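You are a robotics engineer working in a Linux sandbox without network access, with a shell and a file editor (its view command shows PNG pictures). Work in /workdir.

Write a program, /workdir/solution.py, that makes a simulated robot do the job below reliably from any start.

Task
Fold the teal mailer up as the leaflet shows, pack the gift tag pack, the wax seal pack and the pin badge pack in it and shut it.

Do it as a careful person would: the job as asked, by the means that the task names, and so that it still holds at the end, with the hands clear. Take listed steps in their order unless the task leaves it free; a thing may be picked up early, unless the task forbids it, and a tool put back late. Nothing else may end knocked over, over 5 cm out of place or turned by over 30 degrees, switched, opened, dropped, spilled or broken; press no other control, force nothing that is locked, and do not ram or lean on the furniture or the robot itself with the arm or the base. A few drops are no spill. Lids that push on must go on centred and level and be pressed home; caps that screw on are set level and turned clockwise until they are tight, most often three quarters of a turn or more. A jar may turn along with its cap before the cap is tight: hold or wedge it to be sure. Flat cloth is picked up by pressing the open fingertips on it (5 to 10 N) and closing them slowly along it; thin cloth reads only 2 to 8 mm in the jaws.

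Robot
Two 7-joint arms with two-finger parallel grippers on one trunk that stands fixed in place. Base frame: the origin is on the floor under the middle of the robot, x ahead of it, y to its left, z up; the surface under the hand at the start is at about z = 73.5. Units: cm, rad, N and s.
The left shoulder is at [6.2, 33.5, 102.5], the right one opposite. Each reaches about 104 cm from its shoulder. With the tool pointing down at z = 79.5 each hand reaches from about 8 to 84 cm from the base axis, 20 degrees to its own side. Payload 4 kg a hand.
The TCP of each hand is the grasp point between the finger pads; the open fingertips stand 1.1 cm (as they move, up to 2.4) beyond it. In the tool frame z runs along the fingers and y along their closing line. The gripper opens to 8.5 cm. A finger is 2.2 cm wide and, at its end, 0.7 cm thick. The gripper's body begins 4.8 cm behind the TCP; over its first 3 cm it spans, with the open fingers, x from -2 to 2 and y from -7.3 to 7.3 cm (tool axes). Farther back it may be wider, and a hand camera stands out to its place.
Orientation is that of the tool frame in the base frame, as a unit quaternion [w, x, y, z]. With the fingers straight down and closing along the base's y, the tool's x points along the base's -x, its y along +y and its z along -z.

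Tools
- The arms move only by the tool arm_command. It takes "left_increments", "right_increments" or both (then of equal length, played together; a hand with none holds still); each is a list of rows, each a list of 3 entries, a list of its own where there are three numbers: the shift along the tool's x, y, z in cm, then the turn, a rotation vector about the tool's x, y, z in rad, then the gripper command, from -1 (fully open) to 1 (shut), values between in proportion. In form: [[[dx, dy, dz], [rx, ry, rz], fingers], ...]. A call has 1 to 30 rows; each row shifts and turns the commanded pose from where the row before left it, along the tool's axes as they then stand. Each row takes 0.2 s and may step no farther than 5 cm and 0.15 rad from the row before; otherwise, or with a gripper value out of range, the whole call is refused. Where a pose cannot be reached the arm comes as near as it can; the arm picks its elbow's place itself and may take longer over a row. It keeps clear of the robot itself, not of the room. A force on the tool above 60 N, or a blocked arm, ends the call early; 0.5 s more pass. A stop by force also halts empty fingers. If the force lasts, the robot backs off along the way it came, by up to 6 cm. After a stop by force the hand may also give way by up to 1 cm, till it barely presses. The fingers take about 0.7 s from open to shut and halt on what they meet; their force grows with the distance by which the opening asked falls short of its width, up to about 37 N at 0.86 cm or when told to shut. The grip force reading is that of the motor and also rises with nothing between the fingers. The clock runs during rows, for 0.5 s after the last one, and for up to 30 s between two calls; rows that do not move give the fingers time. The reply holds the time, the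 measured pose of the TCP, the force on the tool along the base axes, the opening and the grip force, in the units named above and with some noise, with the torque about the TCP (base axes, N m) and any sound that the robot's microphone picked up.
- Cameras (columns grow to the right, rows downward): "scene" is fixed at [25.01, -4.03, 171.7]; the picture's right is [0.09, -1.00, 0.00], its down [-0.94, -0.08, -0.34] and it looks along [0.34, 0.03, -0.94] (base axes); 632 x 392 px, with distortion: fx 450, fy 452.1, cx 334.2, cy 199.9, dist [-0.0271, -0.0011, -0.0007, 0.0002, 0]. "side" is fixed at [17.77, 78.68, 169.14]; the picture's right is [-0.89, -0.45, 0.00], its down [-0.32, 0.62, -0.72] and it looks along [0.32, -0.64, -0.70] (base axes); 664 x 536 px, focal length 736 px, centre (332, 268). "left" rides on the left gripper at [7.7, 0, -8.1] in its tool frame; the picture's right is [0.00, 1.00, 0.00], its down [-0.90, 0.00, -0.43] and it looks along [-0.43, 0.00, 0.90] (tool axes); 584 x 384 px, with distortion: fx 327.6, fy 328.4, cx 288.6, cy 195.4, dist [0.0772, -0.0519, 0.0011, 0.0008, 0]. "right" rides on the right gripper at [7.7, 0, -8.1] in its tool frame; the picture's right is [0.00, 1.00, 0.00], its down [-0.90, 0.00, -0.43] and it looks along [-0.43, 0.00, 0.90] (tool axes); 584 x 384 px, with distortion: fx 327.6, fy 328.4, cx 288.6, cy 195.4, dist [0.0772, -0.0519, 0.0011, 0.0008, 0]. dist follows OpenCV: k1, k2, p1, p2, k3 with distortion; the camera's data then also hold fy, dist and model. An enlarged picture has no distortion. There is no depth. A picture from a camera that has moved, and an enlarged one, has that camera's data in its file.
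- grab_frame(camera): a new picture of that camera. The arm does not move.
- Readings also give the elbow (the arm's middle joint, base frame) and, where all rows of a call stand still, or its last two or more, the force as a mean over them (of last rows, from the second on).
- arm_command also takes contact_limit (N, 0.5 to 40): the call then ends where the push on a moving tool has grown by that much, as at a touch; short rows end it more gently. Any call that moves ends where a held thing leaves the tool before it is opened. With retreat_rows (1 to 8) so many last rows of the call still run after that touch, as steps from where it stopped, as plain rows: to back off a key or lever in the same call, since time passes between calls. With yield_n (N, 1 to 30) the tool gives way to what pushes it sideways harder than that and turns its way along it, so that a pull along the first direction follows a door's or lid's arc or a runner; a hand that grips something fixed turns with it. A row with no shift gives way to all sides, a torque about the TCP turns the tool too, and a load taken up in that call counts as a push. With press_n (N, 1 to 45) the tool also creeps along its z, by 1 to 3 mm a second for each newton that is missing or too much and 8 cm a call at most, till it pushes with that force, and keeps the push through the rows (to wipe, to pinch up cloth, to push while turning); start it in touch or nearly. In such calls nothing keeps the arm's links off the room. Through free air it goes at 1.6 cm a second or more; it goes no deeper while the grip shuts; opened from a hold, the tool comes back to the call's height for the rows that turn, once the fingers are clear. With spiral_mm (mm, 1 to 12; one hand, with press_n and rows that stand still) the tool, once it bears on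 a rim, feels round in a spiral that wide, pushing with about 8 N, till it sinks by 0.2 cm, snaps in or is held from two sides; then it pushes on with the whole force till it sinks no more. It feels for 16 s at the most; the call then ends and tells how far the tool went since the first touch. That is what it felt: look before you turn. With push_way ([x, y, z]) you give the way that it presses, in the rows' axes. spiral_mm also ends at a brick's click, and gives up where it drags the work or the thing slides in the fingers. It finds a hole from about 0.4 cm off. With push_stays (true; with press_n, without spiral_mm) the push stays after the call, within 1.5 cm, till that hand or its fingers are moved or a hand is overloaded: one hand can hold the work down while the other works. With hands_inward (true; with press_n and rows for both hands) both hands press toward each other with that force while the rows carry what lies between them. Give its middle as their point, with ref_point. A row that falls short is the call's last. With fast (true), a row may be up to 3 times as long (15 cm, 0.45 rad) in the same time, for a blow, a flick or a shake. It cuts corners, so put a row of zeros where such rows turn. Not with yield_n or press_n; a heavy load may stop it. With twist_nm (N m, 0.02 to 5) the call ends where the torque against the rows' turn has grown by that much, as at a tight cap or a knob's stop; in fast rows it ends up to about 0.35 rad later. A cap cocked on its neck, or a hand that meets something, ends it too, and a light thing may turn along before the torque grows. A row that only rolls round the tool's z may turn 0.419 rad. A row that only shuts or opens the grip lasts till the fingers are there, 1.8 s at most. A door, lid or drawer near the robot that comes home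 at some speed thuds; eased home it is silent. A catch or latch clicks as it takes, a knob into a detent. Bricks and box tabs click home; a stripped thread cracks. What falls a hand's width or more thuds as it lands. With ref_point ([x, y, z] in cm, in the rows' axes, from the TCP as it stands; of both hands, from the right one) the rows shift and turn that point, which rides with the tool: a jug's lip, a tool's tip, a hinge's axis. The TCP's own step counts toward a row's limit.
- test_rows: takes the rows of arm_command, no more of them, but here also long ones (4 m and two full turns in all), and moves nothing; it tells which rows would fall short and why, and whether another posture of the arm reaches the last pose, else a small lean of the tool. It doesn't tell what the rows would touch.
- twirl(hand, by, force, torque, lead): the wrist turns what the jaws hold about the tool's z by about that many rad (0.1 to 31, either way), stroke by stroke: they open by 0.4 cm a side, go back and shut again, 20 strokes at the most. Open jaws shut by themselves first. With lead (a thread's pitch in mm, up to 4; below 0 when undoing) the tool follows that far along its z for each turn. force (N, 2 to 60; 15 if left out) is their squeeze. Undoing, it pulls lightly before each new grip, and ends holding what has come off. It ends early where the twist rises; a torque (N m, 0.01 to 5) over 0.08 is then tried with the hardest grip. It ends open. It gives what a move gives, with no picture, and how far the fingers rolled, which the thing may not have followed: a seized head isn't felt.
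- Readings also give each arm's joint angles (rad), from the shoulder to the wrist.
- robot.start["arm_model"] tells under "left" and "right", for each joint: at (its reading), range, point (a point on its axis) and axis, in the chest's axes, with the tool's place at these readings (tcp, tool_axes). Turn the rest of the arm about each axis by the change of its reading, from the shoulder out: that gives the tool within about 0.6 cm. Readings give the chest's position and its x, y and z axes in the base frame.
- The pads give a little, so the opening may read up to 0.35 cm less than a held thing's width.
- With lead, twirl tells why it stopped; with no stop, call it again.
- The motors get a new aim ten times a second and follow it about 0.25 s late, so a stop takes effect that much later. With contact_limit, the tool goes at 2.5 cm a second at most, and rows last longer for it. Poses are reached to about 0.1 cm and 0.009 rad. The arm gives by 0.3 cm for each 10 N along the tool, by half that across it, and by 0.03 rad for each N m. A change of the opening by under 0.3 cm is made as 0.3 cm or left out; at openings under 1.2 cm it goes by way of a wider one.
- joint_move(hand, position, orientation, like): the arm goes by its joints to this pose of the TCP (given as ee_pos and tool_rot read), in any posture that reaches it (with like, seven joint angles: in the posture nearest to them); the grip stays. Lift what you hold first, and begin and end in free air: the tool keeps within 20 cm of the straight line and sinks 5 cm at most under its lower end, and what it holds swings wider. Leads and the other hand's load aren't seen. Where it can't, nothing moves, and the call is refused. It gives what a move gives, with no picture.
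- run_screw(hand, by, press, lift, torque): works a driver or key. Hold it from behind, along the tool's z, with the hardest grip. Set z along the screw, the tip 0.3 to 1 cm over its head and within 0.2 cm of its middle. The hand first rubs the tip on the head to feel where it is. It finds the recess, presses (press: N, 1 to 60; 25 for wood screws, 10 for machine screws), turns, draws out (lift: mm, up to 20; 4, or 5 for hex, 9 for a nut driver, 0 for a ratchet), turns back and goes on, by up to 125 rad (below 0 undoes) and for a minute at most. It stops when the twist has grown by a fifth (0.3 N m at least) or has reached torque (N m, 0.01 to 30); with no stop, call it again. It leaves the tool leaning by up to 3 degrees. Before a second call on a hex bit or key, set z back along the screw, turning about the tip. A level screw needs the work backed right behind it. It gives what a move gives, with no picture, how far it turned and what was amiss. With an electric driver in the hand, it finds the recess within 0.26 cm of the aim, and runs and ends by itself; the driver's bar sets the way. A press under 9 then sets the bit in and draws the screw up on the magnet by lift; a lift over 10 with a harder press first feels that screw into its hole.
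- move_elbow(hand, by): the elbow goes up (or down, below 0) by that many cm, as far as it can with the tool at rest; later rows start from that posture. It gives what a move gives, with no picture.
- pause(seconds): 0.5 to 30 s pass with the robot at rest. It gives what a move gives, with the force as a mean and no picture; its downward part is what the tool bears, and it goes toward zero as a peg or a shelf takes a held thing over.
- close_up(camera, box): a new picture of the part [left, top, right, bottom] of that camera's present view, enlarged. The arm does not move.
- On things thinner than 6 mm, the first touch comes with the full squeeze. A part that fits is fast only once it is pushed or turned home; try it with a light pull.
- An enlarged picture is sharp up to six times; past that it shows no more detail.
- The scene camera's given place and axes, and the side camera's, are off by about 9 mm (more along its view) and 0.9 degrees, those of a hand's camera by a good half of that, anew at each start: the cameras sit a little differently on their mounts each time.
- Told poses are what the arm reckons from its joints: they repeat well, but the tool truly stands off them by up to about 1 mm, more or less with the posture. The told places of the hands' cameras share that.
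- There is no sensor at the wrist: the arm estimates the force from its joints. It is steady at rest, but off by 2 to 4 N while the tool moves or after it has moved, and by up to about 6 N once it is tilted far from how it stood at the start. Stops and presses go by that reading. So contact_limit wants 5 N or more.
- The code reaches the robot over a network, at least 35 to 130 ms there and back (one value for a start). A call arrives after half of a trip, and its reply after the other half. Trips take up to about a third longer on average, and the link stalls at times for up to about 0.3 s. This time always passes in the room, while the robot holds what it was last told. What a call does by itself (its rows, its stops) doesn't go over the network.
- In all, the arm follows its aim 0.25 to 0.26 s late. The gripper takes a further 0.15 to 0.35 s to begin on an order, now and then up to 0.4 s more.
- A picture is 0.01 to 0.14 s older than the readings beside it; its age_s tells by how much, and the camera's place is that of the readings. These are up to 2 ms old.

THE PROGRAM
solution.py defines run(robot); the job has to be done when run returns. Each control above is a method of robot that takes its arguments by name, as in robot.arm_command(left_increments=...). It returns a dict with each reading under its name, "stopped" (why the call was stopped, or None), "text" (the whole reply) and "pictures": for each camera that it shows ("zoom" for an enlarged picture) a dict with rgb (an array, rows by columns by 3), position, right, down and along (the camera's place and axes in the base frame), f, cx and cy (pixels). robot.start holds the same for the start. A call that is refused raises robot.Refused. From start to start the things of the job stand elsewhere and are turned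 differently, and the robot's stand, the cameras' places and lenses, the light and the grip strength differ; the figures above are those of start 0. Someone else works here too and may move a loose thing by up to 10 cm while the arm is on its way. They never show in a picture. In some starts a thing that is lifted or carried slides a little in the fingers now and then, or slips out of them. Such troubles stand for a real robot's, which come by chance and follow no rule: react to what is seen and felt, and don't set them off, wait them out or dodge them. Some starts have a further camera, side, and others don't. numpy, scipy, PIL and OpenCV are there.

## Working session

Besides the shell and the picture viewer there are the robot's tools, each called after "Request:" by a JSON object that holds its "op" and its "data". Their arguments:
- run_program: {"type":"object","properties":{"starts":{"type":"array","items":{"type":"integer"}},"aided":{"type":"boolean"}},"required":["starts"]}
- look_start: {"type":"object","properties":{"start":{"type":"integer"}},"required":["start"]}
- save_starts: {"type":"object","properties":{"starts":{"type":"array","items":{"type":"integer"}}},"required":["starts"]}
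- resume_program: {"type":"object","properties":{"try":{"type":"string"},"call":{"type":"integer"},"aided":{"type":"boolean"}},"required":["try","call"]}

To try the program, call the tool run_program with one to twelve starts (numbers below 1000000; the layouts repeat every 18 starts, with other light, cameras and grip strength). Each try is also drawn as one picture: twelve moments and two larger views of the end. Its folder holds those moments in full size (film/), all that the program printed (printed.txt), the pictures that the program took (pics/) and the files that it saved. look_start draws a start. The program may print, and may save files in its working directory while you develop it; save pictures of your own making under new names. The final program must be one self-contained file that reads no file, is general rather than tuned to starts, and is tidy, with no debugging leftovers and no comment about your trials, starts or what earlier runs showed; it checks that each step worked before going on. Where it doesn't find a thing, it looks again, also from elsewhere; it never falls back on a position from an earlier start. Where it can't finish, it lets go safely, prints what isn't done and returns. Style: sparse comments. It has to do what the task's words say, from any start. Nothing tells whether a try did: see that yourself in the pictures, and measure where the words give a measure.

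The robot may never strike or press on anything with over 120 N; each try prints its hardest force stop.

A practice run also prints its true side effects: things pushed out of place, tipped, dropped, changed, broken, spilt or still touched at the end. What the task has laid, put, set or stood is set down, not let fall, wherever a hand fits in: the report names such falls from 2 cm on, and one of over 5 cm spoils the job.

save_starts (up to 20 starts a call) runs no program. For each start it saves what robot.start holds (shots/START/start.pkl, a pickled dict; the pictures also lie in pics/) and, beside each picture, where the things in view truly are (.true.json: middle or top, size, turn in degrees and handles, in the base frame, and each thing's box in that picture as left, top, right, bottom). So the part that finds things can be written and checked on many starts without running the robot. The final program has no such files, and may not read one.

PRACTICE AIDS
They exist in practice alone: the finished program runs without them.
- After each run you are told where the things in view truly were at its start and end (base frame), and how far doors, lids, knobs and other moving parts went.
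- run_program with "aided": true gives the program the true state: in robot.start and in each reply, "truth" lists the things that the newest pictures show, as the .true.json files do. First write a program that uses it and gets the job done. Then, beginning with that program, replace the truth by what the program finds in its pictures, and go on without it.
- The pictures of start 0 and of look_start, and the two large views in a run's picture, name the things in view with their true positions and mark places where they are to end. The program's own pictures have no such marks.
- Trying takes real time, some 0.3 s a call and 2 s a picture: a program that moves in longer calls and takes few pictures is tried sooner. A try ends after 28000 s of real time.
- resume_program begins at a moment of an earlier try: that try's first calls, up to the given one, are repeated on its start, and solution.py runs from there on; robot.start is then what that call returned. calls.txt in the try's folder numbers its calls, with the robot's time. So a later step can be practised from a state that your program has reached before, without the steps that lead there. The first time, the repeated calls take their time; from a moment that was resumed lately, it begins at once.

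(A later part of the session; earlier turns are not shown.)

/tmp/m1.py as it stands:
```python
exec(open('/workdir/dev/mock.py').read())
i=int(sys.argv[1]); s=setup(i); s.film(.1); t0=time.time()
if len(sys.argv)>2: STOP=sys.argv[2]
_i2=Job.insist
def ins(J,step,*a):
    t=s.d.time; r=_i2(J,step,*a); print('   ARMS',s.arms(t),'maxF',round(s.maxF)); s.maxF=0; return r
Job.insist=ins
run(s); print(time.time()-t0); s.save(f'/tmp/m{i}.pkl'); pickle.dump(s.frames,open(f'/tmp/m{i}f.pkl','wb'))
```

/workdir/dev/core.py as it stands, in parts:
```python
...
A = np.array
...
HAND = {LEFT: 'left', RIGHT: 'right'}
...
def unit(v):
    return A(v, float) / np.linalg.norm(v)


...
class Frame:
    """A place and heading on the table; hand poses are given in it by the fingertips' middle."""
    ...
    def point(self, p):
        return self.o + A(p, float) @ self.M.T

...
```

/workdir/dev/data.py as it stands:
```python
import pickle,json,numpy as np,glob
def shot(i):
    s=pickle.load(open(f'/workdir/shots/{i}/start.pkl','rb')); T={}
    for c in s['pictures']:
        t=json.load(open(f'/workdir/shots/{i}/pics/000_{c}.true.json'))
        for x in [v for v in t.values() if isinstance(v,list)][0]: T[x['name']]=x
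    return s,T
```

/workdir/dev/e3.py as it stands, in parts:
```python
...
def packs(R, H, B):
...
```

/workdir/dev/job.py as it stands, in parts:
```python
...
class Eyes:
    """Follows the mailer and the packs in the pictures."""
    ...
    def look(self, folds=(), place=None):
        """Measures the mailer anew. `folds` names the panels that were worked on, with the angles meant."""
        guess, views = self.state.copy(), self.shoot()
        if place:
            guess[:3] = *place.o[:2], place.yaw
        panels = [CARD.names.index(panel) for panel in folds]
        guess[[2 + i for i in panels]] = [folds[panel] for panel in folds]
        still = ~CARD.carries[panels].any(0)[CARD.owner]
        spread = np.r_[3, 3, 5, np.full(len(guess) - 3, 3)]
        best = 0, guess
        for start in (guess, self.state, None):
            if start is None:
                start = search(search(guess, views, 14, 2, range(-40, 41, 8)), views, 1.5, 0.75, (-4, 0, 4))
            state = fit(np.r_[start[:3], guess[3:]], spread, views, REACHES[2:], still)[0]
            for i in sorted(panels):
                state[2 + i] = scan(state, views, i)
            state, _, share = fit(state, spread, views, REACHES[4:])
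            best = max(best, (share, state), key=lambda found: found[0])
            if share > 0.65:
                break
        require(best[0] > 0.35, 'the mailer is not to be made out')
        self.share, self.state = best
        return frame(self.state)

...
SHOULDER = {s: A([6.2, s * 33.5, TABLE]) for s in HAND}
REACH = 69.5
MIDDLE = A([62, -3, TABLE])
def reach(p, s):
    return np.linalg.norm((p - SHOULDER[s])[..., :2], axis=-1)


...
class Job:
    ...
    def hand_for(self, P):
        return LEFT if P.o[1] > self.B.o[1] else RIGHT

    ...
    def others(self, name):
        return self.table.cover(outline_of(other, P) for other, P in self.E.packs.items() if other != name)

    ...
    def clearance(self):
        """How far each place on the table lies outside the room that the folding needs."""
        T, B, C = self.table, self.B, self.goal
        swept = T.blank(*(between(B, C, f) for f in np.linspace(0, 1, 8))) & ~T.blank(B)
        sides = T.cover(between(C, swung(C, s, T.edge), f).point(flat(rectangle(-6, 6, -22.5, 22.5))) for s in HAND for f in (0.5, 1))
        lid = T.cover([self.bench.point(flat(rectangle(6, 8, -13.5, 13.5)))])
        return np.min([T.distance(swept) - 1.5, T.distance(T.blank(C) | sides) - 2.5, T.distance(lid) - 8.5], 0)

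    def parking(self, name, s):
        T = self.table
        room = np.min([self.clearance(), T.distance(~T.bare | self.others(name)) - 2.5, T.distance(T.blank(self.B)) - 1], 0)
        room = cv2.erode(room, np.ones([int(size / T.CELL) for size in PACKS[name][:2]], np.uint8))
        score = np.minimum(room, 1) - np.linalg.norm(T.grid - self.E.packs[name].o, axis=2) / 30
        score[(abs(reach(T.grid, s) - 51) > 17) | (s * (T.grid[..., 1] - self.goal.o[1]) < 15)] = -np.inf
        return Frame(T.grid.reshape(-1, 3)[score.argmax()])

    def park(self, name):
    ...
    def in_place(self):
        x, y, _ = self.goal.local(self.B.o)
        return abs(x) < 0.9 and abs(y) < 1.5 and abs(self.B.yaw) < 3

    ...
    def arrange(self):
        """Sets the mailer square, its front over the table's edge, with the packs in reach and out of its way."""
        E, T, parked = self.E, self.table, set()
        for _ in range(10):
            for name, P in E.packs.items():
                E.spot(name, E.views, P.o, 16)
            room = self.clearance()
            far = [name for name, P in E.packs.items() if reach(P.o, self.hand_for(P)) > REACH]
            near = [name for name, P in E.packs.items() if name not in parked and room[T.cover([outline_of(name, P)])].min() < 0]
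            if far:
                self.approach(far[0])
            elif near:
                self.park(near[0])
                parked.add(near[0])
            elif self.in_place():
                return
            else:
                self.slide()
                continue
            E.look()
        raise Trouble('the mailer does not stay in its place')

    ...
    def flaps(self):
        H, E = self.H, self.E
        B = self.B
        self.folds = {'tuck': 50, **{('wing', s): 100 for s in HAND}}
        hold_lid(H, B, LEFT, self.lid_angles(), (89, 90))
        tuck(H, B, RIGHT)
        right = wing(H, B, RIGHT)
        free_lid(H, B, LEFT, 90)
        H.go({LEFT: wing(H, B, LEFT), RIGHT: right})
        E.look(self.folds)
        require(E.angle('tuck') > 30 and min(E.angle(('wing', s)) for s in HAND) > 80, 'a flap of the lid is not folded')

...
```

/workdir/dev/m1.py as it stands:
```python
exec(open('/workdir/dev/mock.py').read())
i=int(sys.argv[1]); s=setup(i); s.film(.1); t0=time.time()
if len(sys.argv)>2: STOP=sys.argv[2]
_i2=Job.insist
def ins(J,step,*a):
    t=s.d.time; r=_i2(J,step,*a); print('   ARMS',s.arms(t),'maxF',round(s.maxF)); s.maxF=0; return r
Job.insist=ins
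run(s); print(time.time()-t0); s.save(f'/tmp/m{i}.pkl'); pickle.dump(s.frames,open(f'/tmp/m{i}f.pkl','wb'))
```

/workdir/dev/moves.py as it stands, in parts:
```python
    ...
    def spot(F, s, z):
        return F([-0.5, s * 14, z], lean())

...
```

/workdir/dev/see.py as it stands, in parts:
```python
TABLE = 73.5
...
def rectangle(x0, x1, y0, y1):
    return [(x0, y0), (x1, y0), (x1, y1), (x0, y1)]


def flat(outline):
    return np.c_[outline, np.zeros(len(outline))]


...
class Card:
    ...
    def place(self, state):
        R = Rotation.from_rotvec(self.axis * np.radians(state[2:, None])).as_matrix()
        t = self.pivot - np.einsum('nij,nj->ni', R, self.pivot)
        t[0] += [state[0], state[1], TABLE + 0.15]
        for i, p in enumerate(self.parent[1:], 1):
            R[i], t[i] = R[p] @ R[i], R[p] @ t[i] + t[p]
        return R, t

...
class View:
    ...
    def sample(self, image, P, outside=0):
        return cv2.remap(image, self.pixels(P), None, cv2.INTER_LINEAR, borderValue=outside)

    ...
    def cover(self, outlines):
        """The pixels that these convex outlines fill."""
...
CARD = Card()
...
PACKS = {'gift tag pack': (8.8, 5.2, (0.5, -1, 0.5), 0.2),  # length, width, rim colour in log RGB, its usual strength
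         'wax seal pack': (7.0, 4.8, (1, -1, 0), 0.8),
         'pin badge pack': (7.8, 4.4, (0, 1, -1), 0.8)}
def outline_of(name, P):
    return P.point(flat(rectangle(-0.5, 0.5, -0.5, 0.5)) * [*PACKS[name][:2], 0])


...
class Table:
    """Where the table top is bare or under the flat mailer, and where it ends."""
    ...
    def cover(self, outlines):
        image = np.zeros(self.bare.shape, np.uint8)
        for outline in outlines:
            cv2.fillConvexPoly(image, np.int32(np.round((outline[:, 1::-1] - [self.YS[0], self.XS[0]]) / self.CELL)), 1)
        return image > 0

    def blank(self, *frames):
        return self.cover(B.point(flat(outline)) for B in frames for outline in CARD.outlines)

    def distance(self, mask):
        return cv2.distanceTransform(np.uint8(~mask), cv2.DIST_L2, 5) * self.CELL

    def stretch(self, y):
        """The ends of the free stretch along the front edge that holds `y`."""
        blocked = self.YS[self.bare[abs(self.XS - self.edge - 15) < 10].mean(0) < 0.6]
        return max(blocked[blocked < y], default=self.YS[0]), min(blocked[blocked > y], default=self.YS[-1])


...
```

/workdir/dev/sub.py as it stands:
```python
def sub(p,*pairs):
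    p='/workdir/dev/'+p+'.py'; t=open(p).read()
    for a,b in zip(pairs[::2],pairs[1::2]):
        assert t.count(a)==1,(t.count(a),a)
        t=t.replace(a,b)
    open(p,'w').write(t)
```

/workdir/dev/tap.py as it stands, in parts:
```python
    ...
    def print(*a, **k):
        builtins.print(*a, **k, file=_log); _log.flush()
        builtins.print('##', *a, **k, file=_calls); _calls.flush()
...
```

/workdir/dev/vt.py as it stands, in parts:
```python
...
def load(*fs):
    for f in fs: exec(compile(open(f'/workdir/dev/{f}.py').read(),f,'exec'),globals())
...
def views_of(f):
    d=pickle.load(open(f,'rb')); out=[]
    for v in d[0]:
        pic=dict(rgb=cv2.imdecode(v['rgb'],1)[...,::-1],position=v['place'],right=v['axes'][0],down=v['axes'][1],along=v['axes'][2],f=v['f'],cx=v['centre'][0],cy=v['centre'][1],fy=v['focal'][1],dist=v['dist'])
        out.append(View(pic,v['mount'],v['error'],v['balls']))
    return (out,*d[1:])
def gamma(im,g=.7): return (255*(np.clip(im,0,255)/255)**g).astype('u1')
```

```bash
cd /workdir && cat dev/vt.py && cat dev/tap.py && ls runs/024_start43 | head -50 && head -60 runs/024_start43/log.txt | cut -c1-220
```

```text
import sys,time,os,pickle,glob; sys.path.insert(0,'/workdir/dev')
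def load(*fs):
    for f in fs: exec(compile(open(f'/workdir/dev/{f}.py').read(),f,'exec'),globals())
load('core','see')
from data import shot
np.set_printoptions(precision=2,suppress=True,linewidth=220)
class FakeH(Hands):
    def __init__(s,last): s.last=last
def draw(state,view,scale=1,reach=.5):
    im=np.uint8(view.rgb).copy(); im=(255*(im/255)**.7).astype('u1'); im=cv2.resize(im,None,fx=scale,fy=scale)
    o,P,a=CARD.edges(state,view); g=view.offsets(P,a,reach)
    for uv,x in zip(view.pixels(P),g):
        cv2.circle(im,tuple(np.int32((uv+.5)*scale*8-4).tolist()),12,(0,0,255) if abs(x)<.12 else (255,255,0) if abs(x)<.25 else (255,0,0),-1,cv2.LINE_AA,3)
    e=cv2.resize(view.evidence,im.shape[1::-1],interpolation=0)==0; im[e]=im[e]*.6+A([100,0,100])*.8
    return im
def sheet(name,ims,cols,w=480):
    ims=[cv2.resize(i,(w,int(w*.657)),interpolation=cv2.INTER_AREA) for i in ims]
    while len(ims)%cols: ims.append(ims[0]*0)
    cv2.imwrite(name,np.vstack([np.hstack(ims[i:i+cols]) for i in range(0,len(ims),cols)])[...,::-1])
import re,json
def readings(run):
    out=[]
    for blk in re.split(r'(?m)^#\d+ ',open(run+'/calls_full.txt').read()):
        d={}
        for l in blk.split('\n'):
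            m=re.match(r'((?:left|right)_[a-z_ ]+): (.*)',l)
            if m:
                try: d[m.group(1)]=json.loads(m.group(2))
                except Exception: pass
        if 'left_ee_pos' in d: out.append(d)
    return out
TN={'front wall':'front wall','back wall':'back wall','lid':'lid','tuck':'tuck flap'}
for s_,h_ in HAND.items():
    TN.update({('ear',s_,FRONT):h_+' front ear',('ear',s_,BACK):h_+' back ear',('wing',s_):h_+' lid wing',('outer',s_):h_+' outer wall',('top',s_):h_+' wall top',('inner',s_):h_+' inner wall'})
def true_state(T):
    st=np.full(19,np.nan); m=T.get('teal mailer')
    if m: st[:3]=*m['centre'][:2],(m['yaw']+270)%360-180
    for n,k in TN.items():
        if k in T: st[2+CARD.names.index(n)]=T[k]['now']
    return st
def snapshot(run,name,err):
    P={};T={}
    for c in('left','right','scene'):
        P[c],t=pickle.load(open(f'{run}/{name}_{c}.pkl','rb')); T.update(t)
    def d(r): 
        H=FakeH(r); return sum(np.linalg.norm(H.pose(s)[0]+H.pose(s)[1]@[7.7,0,-8.1]-P[HAND[s]]['position']) for s in HAND)
    r=min(readings(run),key=d); balls=robot_balls(FakeH(r))
    return [View(P[c],np.eye(3) if c=='scene' else None,err[c],balls) for c in P],true_state(T),T
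def views_of(f):
    d=pickle.load(open(f,'rb')); out=[]
    for v in d[0]:
        pic=dict(rgb=cv2.imdecode(v['rgb'],1)[...,::-1],position=v['place'],right=v['axes'][0],down=v['axes'][1],along=v['axes'][2],f=v['f'],cx=v['centre'][0],cy=v['centre'][1],fy=v['focal'][1],dist=v['dist'])
        out.append(View(pic,v['mount'],v['error'],v['balls']))
    return (out,*d[1:])
def gamma(im,g=.7): return (255*(np.clip(im,0,255)/255)**g).astype('u1')


import builtins, pickle, sys, time, traceback
np.set_printoptions(precision=2, suppress=True, linewidth=250)
REAL = 'SIM' not in globals()
if REAL:
    _log = open('log.txt', 'w'); _calls = open('calls_full.txt', 'w')
    def print(*a, **k):
        builtins.print(*a, **k, file=_log); _log.flush()
        builtins.print('##', *a, **k, file=_calls); _calls.flush()
else:
    _calls = open('/tmp/calls_full.txt', 'w')
TN = {'front wall': 'front wall', 'back wall': 'back wall', 'lid': 'lid', 'tuck': 'tuck flap'}
for s_, h_ in HAND.items():
    TN.update({('ear', s_, FRONT): h_ + ' front ear', ('ear', s_, BACK): h_ + ' back ear', ('wing', s_): h_ + ' lid wing', ('outer', s_): h_ + ' outer wall', ('top', s_): h_ + ' wall top', ('inner', s_): h_ + ' inner wall'})
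def short(k): return ''.join(w[0] for w in k.split()) if ' ' in k else k
def true_state(T):
    st = np.full(19, np.nan); m = T.get('teal mailer')
    if m: st[:3] = *m['centre'][:2], (m['yaw'] + 270) % 360 - 180
    for n, k in TN.items():
        if k in T: st[2 + CARD.names.index(n)] = T[k]['now']
    return st
def brief(T):
    m = T.get('teal mailer')
    o = f"[{m['centre'][0]},{m['centre'][1]},{(m['yaw'] + 270) % 360 - 180:.0f}" + (f" t{m['tilt']:.0f}" if m['tilt'] > 1 else '') + '] ' if m else ''
    return o + ' '.join(f"{short(k)}={t['now']:.0f}" for k, t in sorted(T.items()) if 'now' in t and abs(t['now']) > 2.5)
class Tap:
    def __init__(s, r):
        s.r = r; s.start = r.start; s.Refused = r.Refused; s.fresh = {}; s.n = 0; s.t = 0; s.take(r.start); s.pics = []
    def take(s, r):
        s.now = {t['name'].replace('teal mailer ', ''): t for t in r.get('truth') or []}; s.fresh.update(s.now); s.t = r.get('t', s.t)
    def __getattr__(s, k):
        def f(**a):
            who = [x.name for x in traceback.extract_stack()[:-1] if x.name not in ('go', 'f', 'insist', 'run', '<listcomp>', '<module>', 'wrapped')][-2:]
            try: r = getattr(s.r, k)(**a)
            except s.Refused as e:
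                print('REFUSED', k, who, e); raise
            s.n += 1
            if k in ('arm_command', 'joint_move'): s.fresh = {}
            s.take(r)
            if k == 'grab_frame': return r
            o = f"#{s.n} {'.'.join(who)} t={r['t']} {brief(s.now)}"
            for h in HAND.values():
                if h + '_increments' in a or a.get('hand') == h or np.linalg.norm(r[h + '_force']) > 6:
                    o += f" |{h[0]} {A(r[h + '_ee_pos']).round(1)} F{A(r[h + '_force']).round().astype(int)} w{r[h + '_width']} g{r[h + '_gripper_force']}"
            extra = ' '.join(l for l in r['text'].split('\n') if l.strip() and l.split(':')[0] not in r and not l.startswith(('picture', 'truth')) and 'joints allow' not in l)
            if r.get('heard'): o += f" heard {r['heard']}"
            if k != 'pause': _calls.write(o + '\n')
            if (extra or r['stopped']) and 'as was asked' not in extra or 'thud' in str(r.get('heard')): print(f"  #{s.n} {'.'.join(who)}", r.get('heard') or '', r['stopped'], '/', extra[:200])
            return r
        return f
def wrap(cls, name, after):
    inner = getattr(cls, name)
    def wrapped(self, *a, **k):
        try:
            out = inner(self, *a, **k)
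        except Trouble:
            after(self, None, *a, **k); raise
        after(self, out, *a, **k); return out
    setattr(cls, name, wrapped)
def keep(E, views, *more):
    R = E.H.robot
    if REAL and views:
        pickle.dump(([dict(v.__dict__, rgb=cv2.imencode('.jpg', np.uint8(v.rgb)[..., ::-1], [cv2.IMWRITE_JPEG_QUALITY, 97, cv2.IMWRITE_JPEG_SAMPLING_FACTOR, 0x111111])[1], teal=None, evidence=None) for v in views],
                     E.state.copy(), dict(R.fresh), *more), open(f'v{R.n:03d}.pkl', 'wb'))
def looked(E, out, folds=(), place=None):
    R = E.H.robot; d = E.state - true_state(R.fresh)
    off = ' '.join(f'{short(TN[n])}{d[2 + i]:+.0f}' for i, n in enumerate(CARD.names) if i and abs(d[2 + i]) > (2.5 if 'wall' in n else 7))
    est = ' '.join(f'{short(TN[n])}={E.angle(n):.0f}' + (f"({R.fresh[TN[n]]['now']:.0f})" if TN[n] in R.fresh else '') for n in folds)
    print(f"look #{R.n} t={R.t:.0f} {E.state[:3].round(1)} {getattr(E, 'share', 0):.2f} {est} err{d[:3].round(1)} {off}")
    keep(E, E.views, dict(folds), place and (place.o, place.yaw), getattr(E, 'before', None)); E.before = E.state.copy()
def found(E, out, views):
    R = E.H.robot
    print(f"find #{R.n} t={R.t:.0f} {E.state[:3].round(1)} {out:.2f} err{(E.state - true_state(R.fresh))[:3].round(1)}", *(e.round(1) for e in E.errors.values() if len(views) > 3)); keep(E, views); E.before = E.state.copy()
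def spotted(E, P, name, views, centre, span, close=False):
    t = E.H.robot.fresh.get(name); who = traceback.extract_stack()[-3].name
    if who == 'arrange' and (not P or not t or np.linalg.norm(P.o[:2] - t['centre'][:2]) < .8): return
    print(f"  spot #{E.H.robot.n} {who} {name[:3]}", P and f'{P.o[:2].round(1)} {P.yaw}', (f"err{(P.o[:2] - t['centre'][:2]).round(1)} {(P.yaw - t['yaw'] + 90) % 180 - 90:.0f}" if P else t['centre']) if t else '')
    if not P or len(views) == 1: keep(E, views, name, centre, span)
if 'Job' in globals() and 'WRAPPED' not in globals():
    WRAPPED = 1
    wrap(Eyes, 'look', looked); wrap(Eyes, 'find', found); wrap(Eyes, 'spot', spotted)
    wrap(Job, 'survey', lambda J, out: J.table and print('edge', J.table.edge, 'stretch', J.table.stretch(J.E.state[1]), 'goal', J.goal.o[:2]))
    _insist = Job.insist
    def insist(J, step, *a):
        print(f'== {step.__name__.replace("wrapped", "survey")} {a or ""} #{J.H.robot.n} t={J.H.robot.t:.0f}')
        if step.__name__ == globals().get('STOP'): raise SystemExit
        return _insist(J, step, *a)
    Job.insist = insist
    _run = run
    def run(robot):
        R = Tap(robot)
        try: _run(R)
        except SystemExit: pass
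        except Exception: print(traceback.format_exc())
        print('end', R.t, brief(R.fresh))
calls.txt
calls_full.txt
film
film.png
log.txt
pics
printed.txt
solution.py
v006.pkl
v011.pkl
v014.pkl
v021.pkl
v025.pkl
v028.pkl
v039.pkl
v042.pkl
v056.pkl
v059.pkl
v070.pkl
v080.pkl
v093.pkl
v105.pkl
v117.pkl
v124.pkl
v131.pkl
v143.pkl
v150.pkl
v164.pkl
v189.pkl
v199.pkl
v222.pkl
v225.pkl
v233.pkl
v242.pkl
v246.pkl
v249.pkl
v257.pkl
v266.pkl
v269.pkl
v279.pkl
v283.pkl
v286.pkl
v296.pkl
v300.pkl
v303.pkl
v313.pkl
v317.pkl
v320.pkl
v328.pkl
v337.pkl
== survey  #0 t=0
find #6 t=4 [ 55.3 -11.6  13.4] 0.89 err[0.1 0.2 0.4]
find #11 t=9 [ 55.3 -12.   13.3] 0.90 err[ 0.1 -0.2  0.3] [ 0.3  0.1 -0.5  0.3  0.  -0.1] [-0.2  0.1 -0.5 -0.4 -0.1  0.3] [ 0.3 -0.1 -0.9  0.   0.3 -0.3]
  spot #11 survey gif [54.1 20.6] 126 err[-0.3  0.1] 0
  spot #11 survey wax [ 45.7 -33.4] 98 err[ 0.2 -0.2] 0
  spot #11 survey pin [ 77.9 -27.5] 152 err[-0.  -0.1] 1
edge 39.875 stretch (np.float64(-43.25), np.float64(36.75)) goal [48.88 -7.25]
== arrange  #11 t=9
  spot #14 approach pin [ 78.1 -27.5] 152 err[ 0.2 -0.1] 1
  spot #21 approach pin [ 73.  -26.9] 142 err[ 0.  -0.2] 1
look #25 t=33 [ 55.3 -12.   13.4] 0.91  err[ 0.1 -0.2  0.4] 
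  spot #28 approach gif [54.7 20.4] 126 err[ 0.3 -0.1] 0
look #39 t=53 [ 55.4 -12.   13.3] 0.89  err[ 0.2 -0.2  0.3] 
  spot #42 approach wax [ 45.6 -33.4] 100 err[ 0.1 -0.2] 2
  #47 park.lower  stopped in row 4 (right hand): the force on the tool changed by as much as was asked; the commanded pose now lies on the row's line, as far along as the tool got / 
Trouble: something lies under the pack
  #50 retreat.lower  stopped in row 2 (right hand): the force on the tool changed by as much as was asked; the commanded pose now lies on the row's line, as far along as the tool got / 
look #56 t=81 [ 55.3 -12.   13.3] 0.91  err[ 0.1 -0.2  0.3] 
  spot #59 approach pin [ 73.1 -26.9] 142 err[ 0.1 -0.2] 1
look #70 t=100 [ 55.4 -12.   13.3] 0.93  err[ 0.2 -0.2  0.3] 
look #80 t=114 [49.7 -7.8  2.2] 0.85  err[-0.  -0.2  0.2] 
== back  #80 t=114
look #93 t=138 [50.2 -8.6  4.4] 0.86 bw=33 err[ 0.1 -0.4  0.4] 
  #99 pin.rise  stopped in row 1 (right hand): the held thing left the tool; the commanded pose is now the measured one / 
look #105 t=158 [50.1 -8.5  4.7] 0.83 bw=84 lbe=-15(-16) rbe=-15(-16) err[ 0.1 -0.3 -0.3] 
== front  #105 t=158
look #117 t=184 [50.2 -8.4  4.4] 0.78 fw=86(86) lfe=-21 rfe=-20(-21) err[ 0.1 -0.2  0.4] 
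== ear (1, -1) #117 t=184
look #124 t=195 [50.3 -8.5  4.3] 0.79 lfe=91 err[ 0.1 -0.3  0.3] 
== ear (1, 1) #124 t=195
look #131 t=204 [50.2 -8.5  4.5] 0.76 lbe=90(90) err[ 0.1 -0.3  0.5] 
== ear (-1, 1) #131 t=204
  #134 pin.rise  stopped in row 1 (right hand): the held thing left the tool; the commanded pose is now the measured one / 
look #143 t=221 [50.2 -8.4  4.3] 0.78 rbe=90(87) err[ 0.1 -0.2  0.3] 
== ear (-1, -1) #143 t=221
look #150 t=232 [50.2 -8.4  4.3] 0.78 rfe=90 err[ 0.1 -0.2  0.3] 
== side (-1,) #150 t=232
  #151 pin.rise  stopped in row 1 (left hand): the held thing left the tool; the commanded pose is now the measured one / 
look #164 t=255 [48.9 -7.1 -0. ] 0.75 row=42(44) rwt=38(36) riw=3(1) err[ 0.1 -0.2 -0. ] 
look #189 t=296 [48.6 -6.8 -1. ] 0.73 row=90(90) rwt=91(80) riw=96(99) err[ 0.  -0.1 -0. ] rwt+11
== side (1,) #189 t=296
look #199 t=315 [49.  -7.3  0.9] 0.69 low=44 lwt=39 liw=5(1) err[ 0.2 -0.2  0.9] 
  #214 side.lock_side  stopped in row 1 (left hand): the held thing left the tool; the commanded pose is now the measured one / 
look #222 t=352 [48.8 -7.3  0.2] 0.71 low=90(90) lwt=90(80) liw=95(99) err[ 0.  -0.1  0.2] lwt+10
== pack ('gift tag pack',) #222 t=352
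  spot #225 approach gif [56.4 21.2] 0 err[-0.4 -0.1] 0
look #233 t=365 [48.8 -7.1 -0. ] 0.71  err[-0.   0.1 -0. ] 
  #234 pack.stow  stopped in row 5 (left hand): the held thing left the tool; the commanded pose is now the measured one / 
Trouble: stopped in row 5 (left hand): the held thing left the tool; the commanded pose is now the measured one
look #242 t=378 [48.8 -7.3  0.2] 0.72  err[ 0.  -0.1  0.2] 
  spot #246 hunt gif None [47.1, 14.3, 74.3]
  spot #246 hunt gif [46.9 14.1] 0 err[-0.2 -0.2] 0
  spot #249 approach gif [46.8 14.2] 0 err[-0.3 -0.1] 0
look #257 t=393 [48.8 -7.1  0.2] 0.69  err[-0.   0.1  0.2] 
  #260 stow.lower  stopped in row 6 (left hand): the force on the tool changed by as much as was asked; the commanded pose now lies on the row's line, as far along as the tool got / 
look #266 t=409 [48.8 -7.4  0.2] 0.69  err[ 0.  -0.2  0.2] 
  spot #266 pack gif [49.7 -7.4] 0 err[ 0.  -0.3] 0
== pack ('wax seal pack',) #266 t=409
  spot #269 approach wax [ 46.9 -37.8] 4 err[ 0.1 -0.1] 1
  #271 pack.pick  stopped in row 4 (right hand): the force on the tool changed by as much as was asked; the commanded pose now lies on the row's line, as far along as the tool got / 
```

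```bash
cd /workdir && cat > dev/parktest.py <<'EOF'
import sys; sys.path.insert(0,'/workdir/dev')
import vt; vt.load('moves','job')
from vt import *
ims=[]
for run in sys.argv[2:]:
    f=run+'/v011.pkl'
    if not os.path.exists(f): continue
    views,state,T=views_of(f)[:3]
    J=Job.__new__(Job); J.E=E=Eyes(None); E.state=state
    Tb=Table(views,state)
    for n in PACKS: E.spot(n,views,MIDDLE,45)
    for n in PACKS: Tb.bare |= Tb.distance(Tb.cover([outline_of(n,E.packs[n])]))<1.5
    right,left=Tb.stretch(state[1]); y=max(min(state[1],left-24),right+36)
    J.table,J.goal=Tb,Frame([np.clip(50.5,Tb.edge+5,Tb.edge+9),y,TABLE]); J.bench=Frame([max(J.goal.o[0],Tb.edge+7,46),y,TABLE])
    im=gamma(views[2].sample(views[2].rgb,Tb.grid)); im[~Tb.bare]=im[~Tb.bare]*.6+A([0,0,90])
    def poly(P,c):
        cv2.polylines(im,[np.int32(np.round((P[:,1::-1]-[Tb.YS[0],Tb.XS[0]])/Tb.CELL))],True,c,1)
    for o in CARD.outlines: poly(J.goal.point(flat(o)),(255,255,255))
    room=J.clearance(); out=[]
    for n,P in list(E.packs.items()):
        s=J.hand_for(P); far=reach(P.o,s)>REACH
        if far: E.packs[n]=Frame(SHOULDER[s]+unit(P.o-SHOULDER[s])*66,P.yaw)
    for n,P in list(E.packs.items()):
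        s=J.hand_for(P); poly(outline_of(n,P),(255,255,0))
        m=room[Tb.cover([outline_of(n,P)])].min()
        if m<0:
            F=J.parking(n,s); E.packs[n]=F; poly(outline_of(n,F),(255,0,0)); poly(F.point(flat(rectangle(-2,2,-7.3,7.3))),(255,0,255))
            out.append(f'{n[:3]} {P.o[:2].round()} ({m:.1f}) -> {F.o[:2]} ({room[Tb.cover([outline_of(n,F)])].min():.1f})')
    print(run,right,left,J.goal.o[:2],*out,sep=' | ')
    im=np.ascontiguousarray(im[::-1,::-1]); cv2.putText(im,run[-7:],(5,20),0,.6,(255,255,255),2); ims.append(im)
while len(ims)%3: ims.append(ims[0]*0)
cv2.imwrite(sys.argv[1],np.vstack([np.hstack(ims[i:i+3]) for i in range(0,len(ims),3)])[...,::-1])
EOF
python3 - <<'EOF'
exec(open('dev/sub.py').read())
sub('job',"""        room = cv2.erode(room, np.ones([int(size / T.CELL) for size in PACKS[name][:2]], np.uint8))
        score = np.minimum(room, 1) -""","""        room = T.least(room, *PACKS[name][:2])
        hand = T.least(T.distance(~T.bare & (T.grid[..., 0] > T.edge + 2)) - 3, 4, 14.6)
        score = np.minimum(room, 1) + np.minimum(hand, 0) -""",
"        self.share, self.state = best\n","        self.state = best[1]\n",
"for s in HAND) > 80, 'a flap","for s in HAND) > 60, 'a flap")
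sub('see',"""    def stretch(self, y):""","""    def least(self, values, *size):
        \"\"\"The least of the values within a rectangle of this size round each place.\"\"\"
        return cv2.erode(values, np.ones([int(length / self.CELL) for length in size], np.uint8))

    def stretch(self, y):""")
EOF
python3 dev/parktest.py v/a.png runs/023_* runs/024_*
```

```text
runs/023_start0 | -43.0 | 30.25 | [48.88 -6.57] | gif [48. 21.] (-2.2) -> [48.5  22.75] (1.0) | wax [ 53. -34.] (-1.5) -> [ 60.5  -32.75] (0.3)
runs/023_start12 | -37.5 | 35.25 | [50.5 -0.1]
runs/023_start15 | -32.5 | 40.0 | [44.12  3.5 ] | gif [47. 29.] (-2.5) -> [57. 30.] (0.8)
runs/023_start2 | -47.75 | 25.25 | [49.12 -8.24] | gif [49. 18.] (-2.5) -> [47.5 20.5] (0.5) | wax [ 65. -34.] (-1.0) -> [ 64.75 -35.  ] (0.8)
runs/023_start4 | -27.5 | 45.25 | [50.5  8.5]
runs/023_start8 | -37.5 | 35.75 | [44.38 -1.5 ] | gif [41. 25.] (-2.5) -> [57.   25.25] (0.8) | wax [ 62. -23.] (-1.4) -> [ 62.75 -25.25] (0.8)
runs/024_start12 | -37.75 | 35.5 | [50.5  -0.13]
runs/024_start37 | -37.5 | 35.75 | [50.5   2.74] | gif [55. 30.] (-1.8) -> [68.25 26.5 ] (-0.0) | wax [ 49. -22.] (-2.5) -> [ 52.   -26.25] (0.8)
runs/024_start39 | -38.5 | 35.25 | [49.12 -1.04] | gif [46. 23.] (-2.5) -> [66.25 25.  ] (1.7) | wax [ 45. -24.] (-2.5) -> [ 60.25 -28.25] (0.8)
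runs/024_start41 | -38.25 | 35.25 | [48.88  0.56] | gif [50. 28.] (-2.2) -> [68.5  25.25] (2.7)
runs/024_start42 | -32.75 | 40.5 | [50.5   4.57] | gif [66. 27.] (-2.4) -> [64.  30.5] (-0.6) | pin [ 70. -16.] (-0.9) -> [ 71.75 -16.25] (0.7)
runs/024_start43 | -43.25 | 36.75 | [48.88 -7.25] | gif [54. 21.] (-2.0) -> [48.25 22.  ] (1.0) | wax [ 46. -33.] (-2.5) -> [ 59.   -32.75] (-1.1)
runs/024_start45 | -43.5 | 31.5 | [48.88 -7.5 ]
runs/024_start46 | -43.0 | 32.75 | [43.88 -3.97] | gif [41. 25.] (-1.5) -> [46.75 25.  ] (0.9) | wax [ 39. -29.] (-2.5) -> [ 46.   -32.75] (0.7)
```

View /workdir/v/a.png

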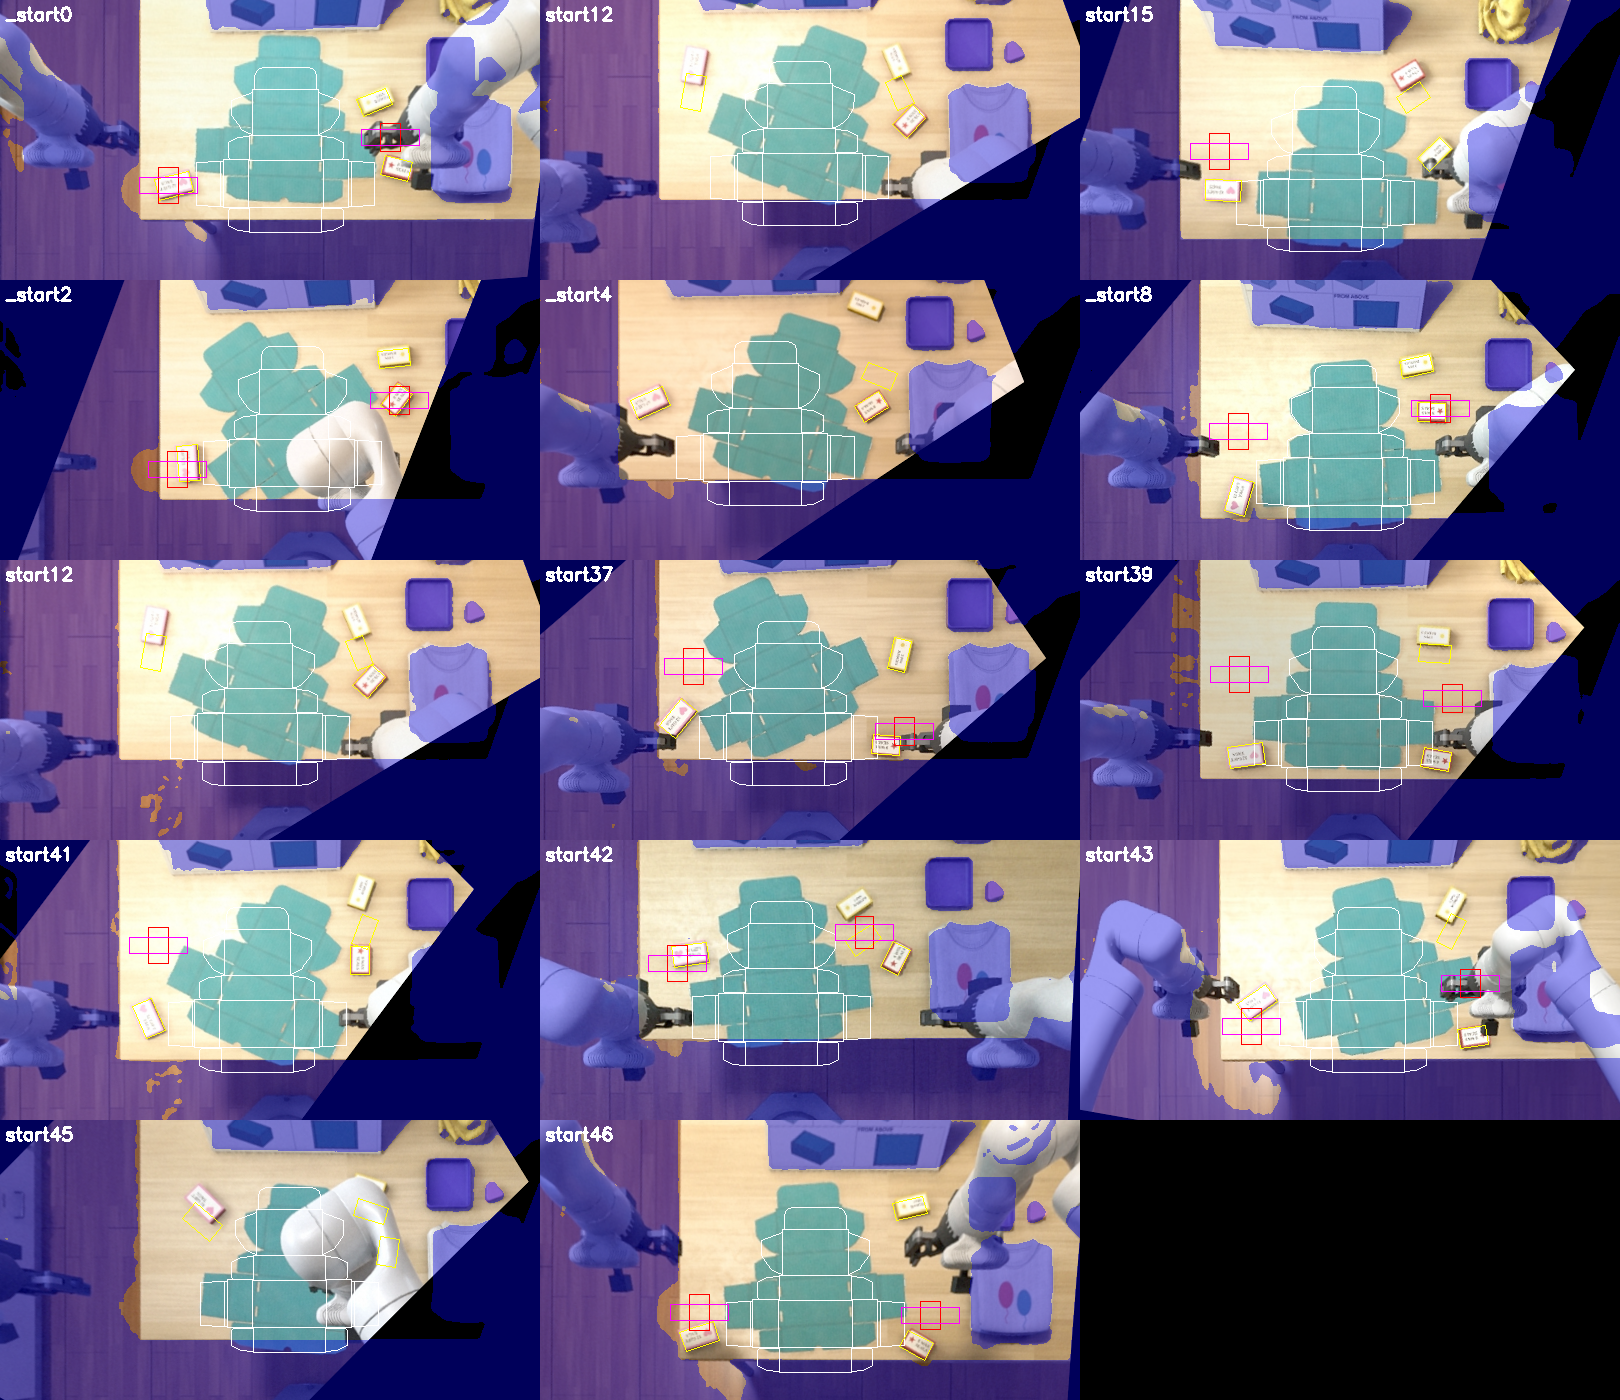

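```bash
cd /workdir && python3 - <<'EOF'
exec(open('dev/sub.py').read())
s=open('dev/job.py').read()
a=s.index("    def parking(self"); b=s.index("        score[(abs(reach(T.grid")
s=s[:a]+'''    def parking(self, name, s):
        """The best place to set a pack aside: on the bare table, out of the way, and with room for the hand."""
        T, size = self.table, PACKS[name][:2]
        free = T.least(np.minimum(T.distance(~T.bare | self.others(name)) - 2.5, T.distance(T.blank(self.B)) - 1.5), *size)
        hand = T.least(T.distance(T.clutter()) - 3, 4, 14.6)
        score = np.minimum(np.minimum(T.least(self.clearance(), *size), free), 1) + 3 * np.minimum(free, 0) + 1.5 * np.minimum(hand, 0)
        score -= np.linalg.norm(T.grid - self.E.packs[name].o, axis=2) / 30
'''+s[b:]
open('dev/job.py','w').write(s)
sub('see',"""    def stretch(self, y):""","""    def clutter(self):
        return ~self.bare & (self.grid[..., 0] > self.edge + 2) & (self.bare.sum(0) * self.CELL > 3)

    def stretch(self, y):""")
EOF
python3 dev/parktest.py v/a.png runs/023_* runs/024_*
```

```text
runs/023_start0 | -43.0 | 30.25 | [48.88 -6.57] | gif [48. 21.] (-2.2) -> [48.5  22.75] (1.0) | wax [ 53. -34.] (-1.5) -> [ 59.75 -32.75] (-0.2)
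runs/023_start12 | -37.5 | 35.25 | [50.5 -0.1]
runs/023_start15 | -32.5 | 40.0 | [44.12  3.5 ] | gif [47. 29.] (-2.5) -> [57. 30.] (0.8)
runs/023_start2 | -47.75 | 25.25 | [49.12 -8.24] | gif [49. 18.] (-2.5) -> [47.5 20.5] (0.5) | wax [ 65. -34.] (-1.0) -> [ 64.75 -35.  ] (0.8)
runs/023_start4 | -27.5 | 45.25 | [50.5  8.5]
runs/023_start8 | -37.5 | 35.75 | [44.38 -1.5 ] | gif [41. 25.] (-2.5) -> [57.   25.25] (0.8) | wax [ 62. -23.] (-1.4) -> [ 62.75 -25.25] (0.8)
runs/024_start12 | -37.75 | 35.5 | [50.5  -0.13]
runs/024_start37 | -37.5 | 35.75 | [50.5   2.74] | gif [55. 30.] (-1.8) -> [65.75 25.75] (-1.3) | wax [ 49. -22.] (-2.5) -> [ 52.   -26.25] (0.8)
runs/024_start39 | -38.5 | 35.25 | [49.12 -1.04] | gif [46. 23.] (-2.5) -> [66.75 25.25] (2.3) | wax [ 45. -24.] (-2.5) -> [ 60.25 -28.25] (0.8)
runs/024_start41 | -38.25 | 35.25 | [48.88  0.56] | gif [50. 28.] (-2.2) -> [69.75 25.25] (3.4)
runs/024_start42 | -32.75 | 40.5 | [50.5   4.57] | gif [66. 27.] (-2.4) -> [63.5  31.25] (-0.1) | pin [ 70. -16.] (-0.9) -> [ 71.75 -16.25] (0.7)
runs/024_start43 | -43.25 | 36.75 | [48.88 -7.25] | gif [54. 21.] (-2.0) -> [48.25 22.  ] (1.0) | wax [ 46. -33.] (-2.5) -> [ 46.  -33.5] (-2.0)
runs/024_start45 | -43.5 | 31.5 | [48.88 -7.5 ]
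runs/024_start46 | -43.0 | 32.75 | [43.88 -3.97] | gif [41. 25.] (-1.5) -> [46.75 25.  ] (0.9) | wax [ 39. -29.] (-2.5) -> [ 46.   -32.75] (0.7)
```

View /workdir/v/a.png

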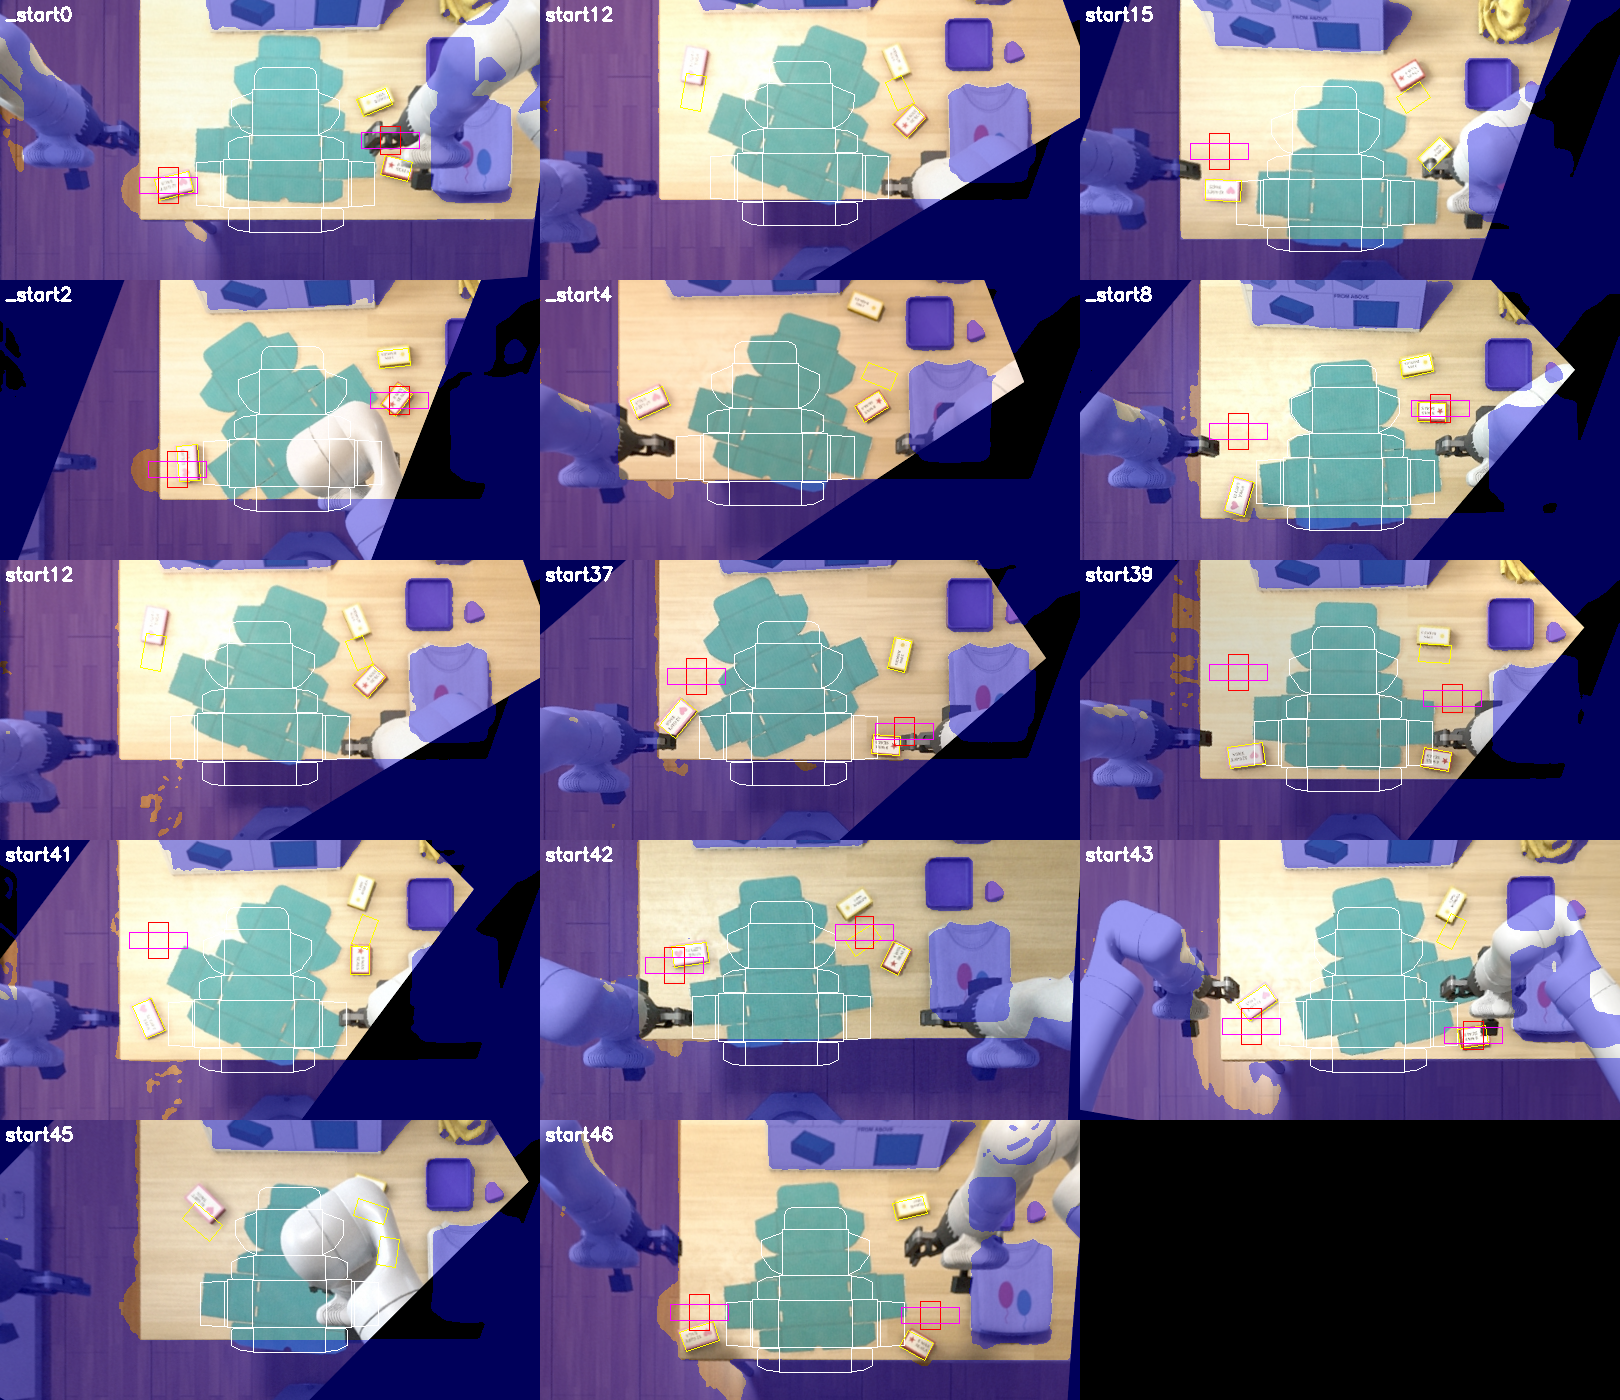

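```bash
cd /workdir && python3 - <<'EOF'
exec(open('dev/sub.py').read())
sub('job',"""            room = self.clearance()
            far""","""            room, placed = self.clearance(), self.in_place()
            far""",
"if name not in parked and room[T.cover([outline_of(name, P)])].min() < 0]","""
                    if (name, placed) not in parked and room[T.cover([outline_of(name, P)])].min() < -1.5 * placed]""",
"parked.add(near[0])","parked.add((near[0], placed))",
"            elif self.in_place():\n                return","            elif placed:\n                return",
"        for _ in range(10):\n            for name, P in E.packs","        for _ in range(12):\n            for name, P in E.packs",
"in E.packs.items() \n","in E.packs.items()\n")
EOF
sed -n '/def arrange/,/def overhang/p' dev/job.py; ./B tap; python3 dev/m1.py 7 2>&1 | tail -5
```

```text
    def arrange(self):
        """Sets the mailer square, its front over the table's edge, with the packs in reach and out of its way."""
        E, T, parked = self.E, self.table, set()
        for _ in range(12):
            for name, P in E.packs.items():
                E.spot(name, E.views, P.o, 16)
            room, placed = self.clearance(), self.in_place()
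            far = [name for name, P in E.packs.items() if reach(P.o, self.hand_for(P)) > REACH]
            near = [name for name, P in E.packs.items()
                    if (name, placed) not in parked and room[T.cover([outline_of(name, P)])].min() < -1.5 * placed]
            if far:
                self.approach(far[0])
            elif near:
                self.park(near[0])
                parked.add((near[0], placed))
            elif placed:
                return
            else:
                self.slide()
                continue
            E.look()
        raise Trouble('the mailer does not stay in its place')

    def overhang(self):
1374 solution.py
look #217 t=398 [49. -6.  0.] 1.00 lid=96(96) tf=82(82) err[0. 0. 0.] 
   ARMS l: short 0.0@377.2 q6min 0.91 q7max 2.86 q4max 1.88; r: short 0.0@388.8 q6min 0.36 q7max 2.46 q4max 1.96; arm gap 15.4@392.2 maxF 12
The mailer is folded, packed and shut.
end 397.8 [49.0,-6.0,0] bw=87 fw=82 lbe=90 lfe=90 liw=93 llw=95 low=89 lwt=86 lid=96 rbe=90 rfe=90 riw=90 rlw=95 row=89 rwt=89 tf=82
83.66395044326782
```

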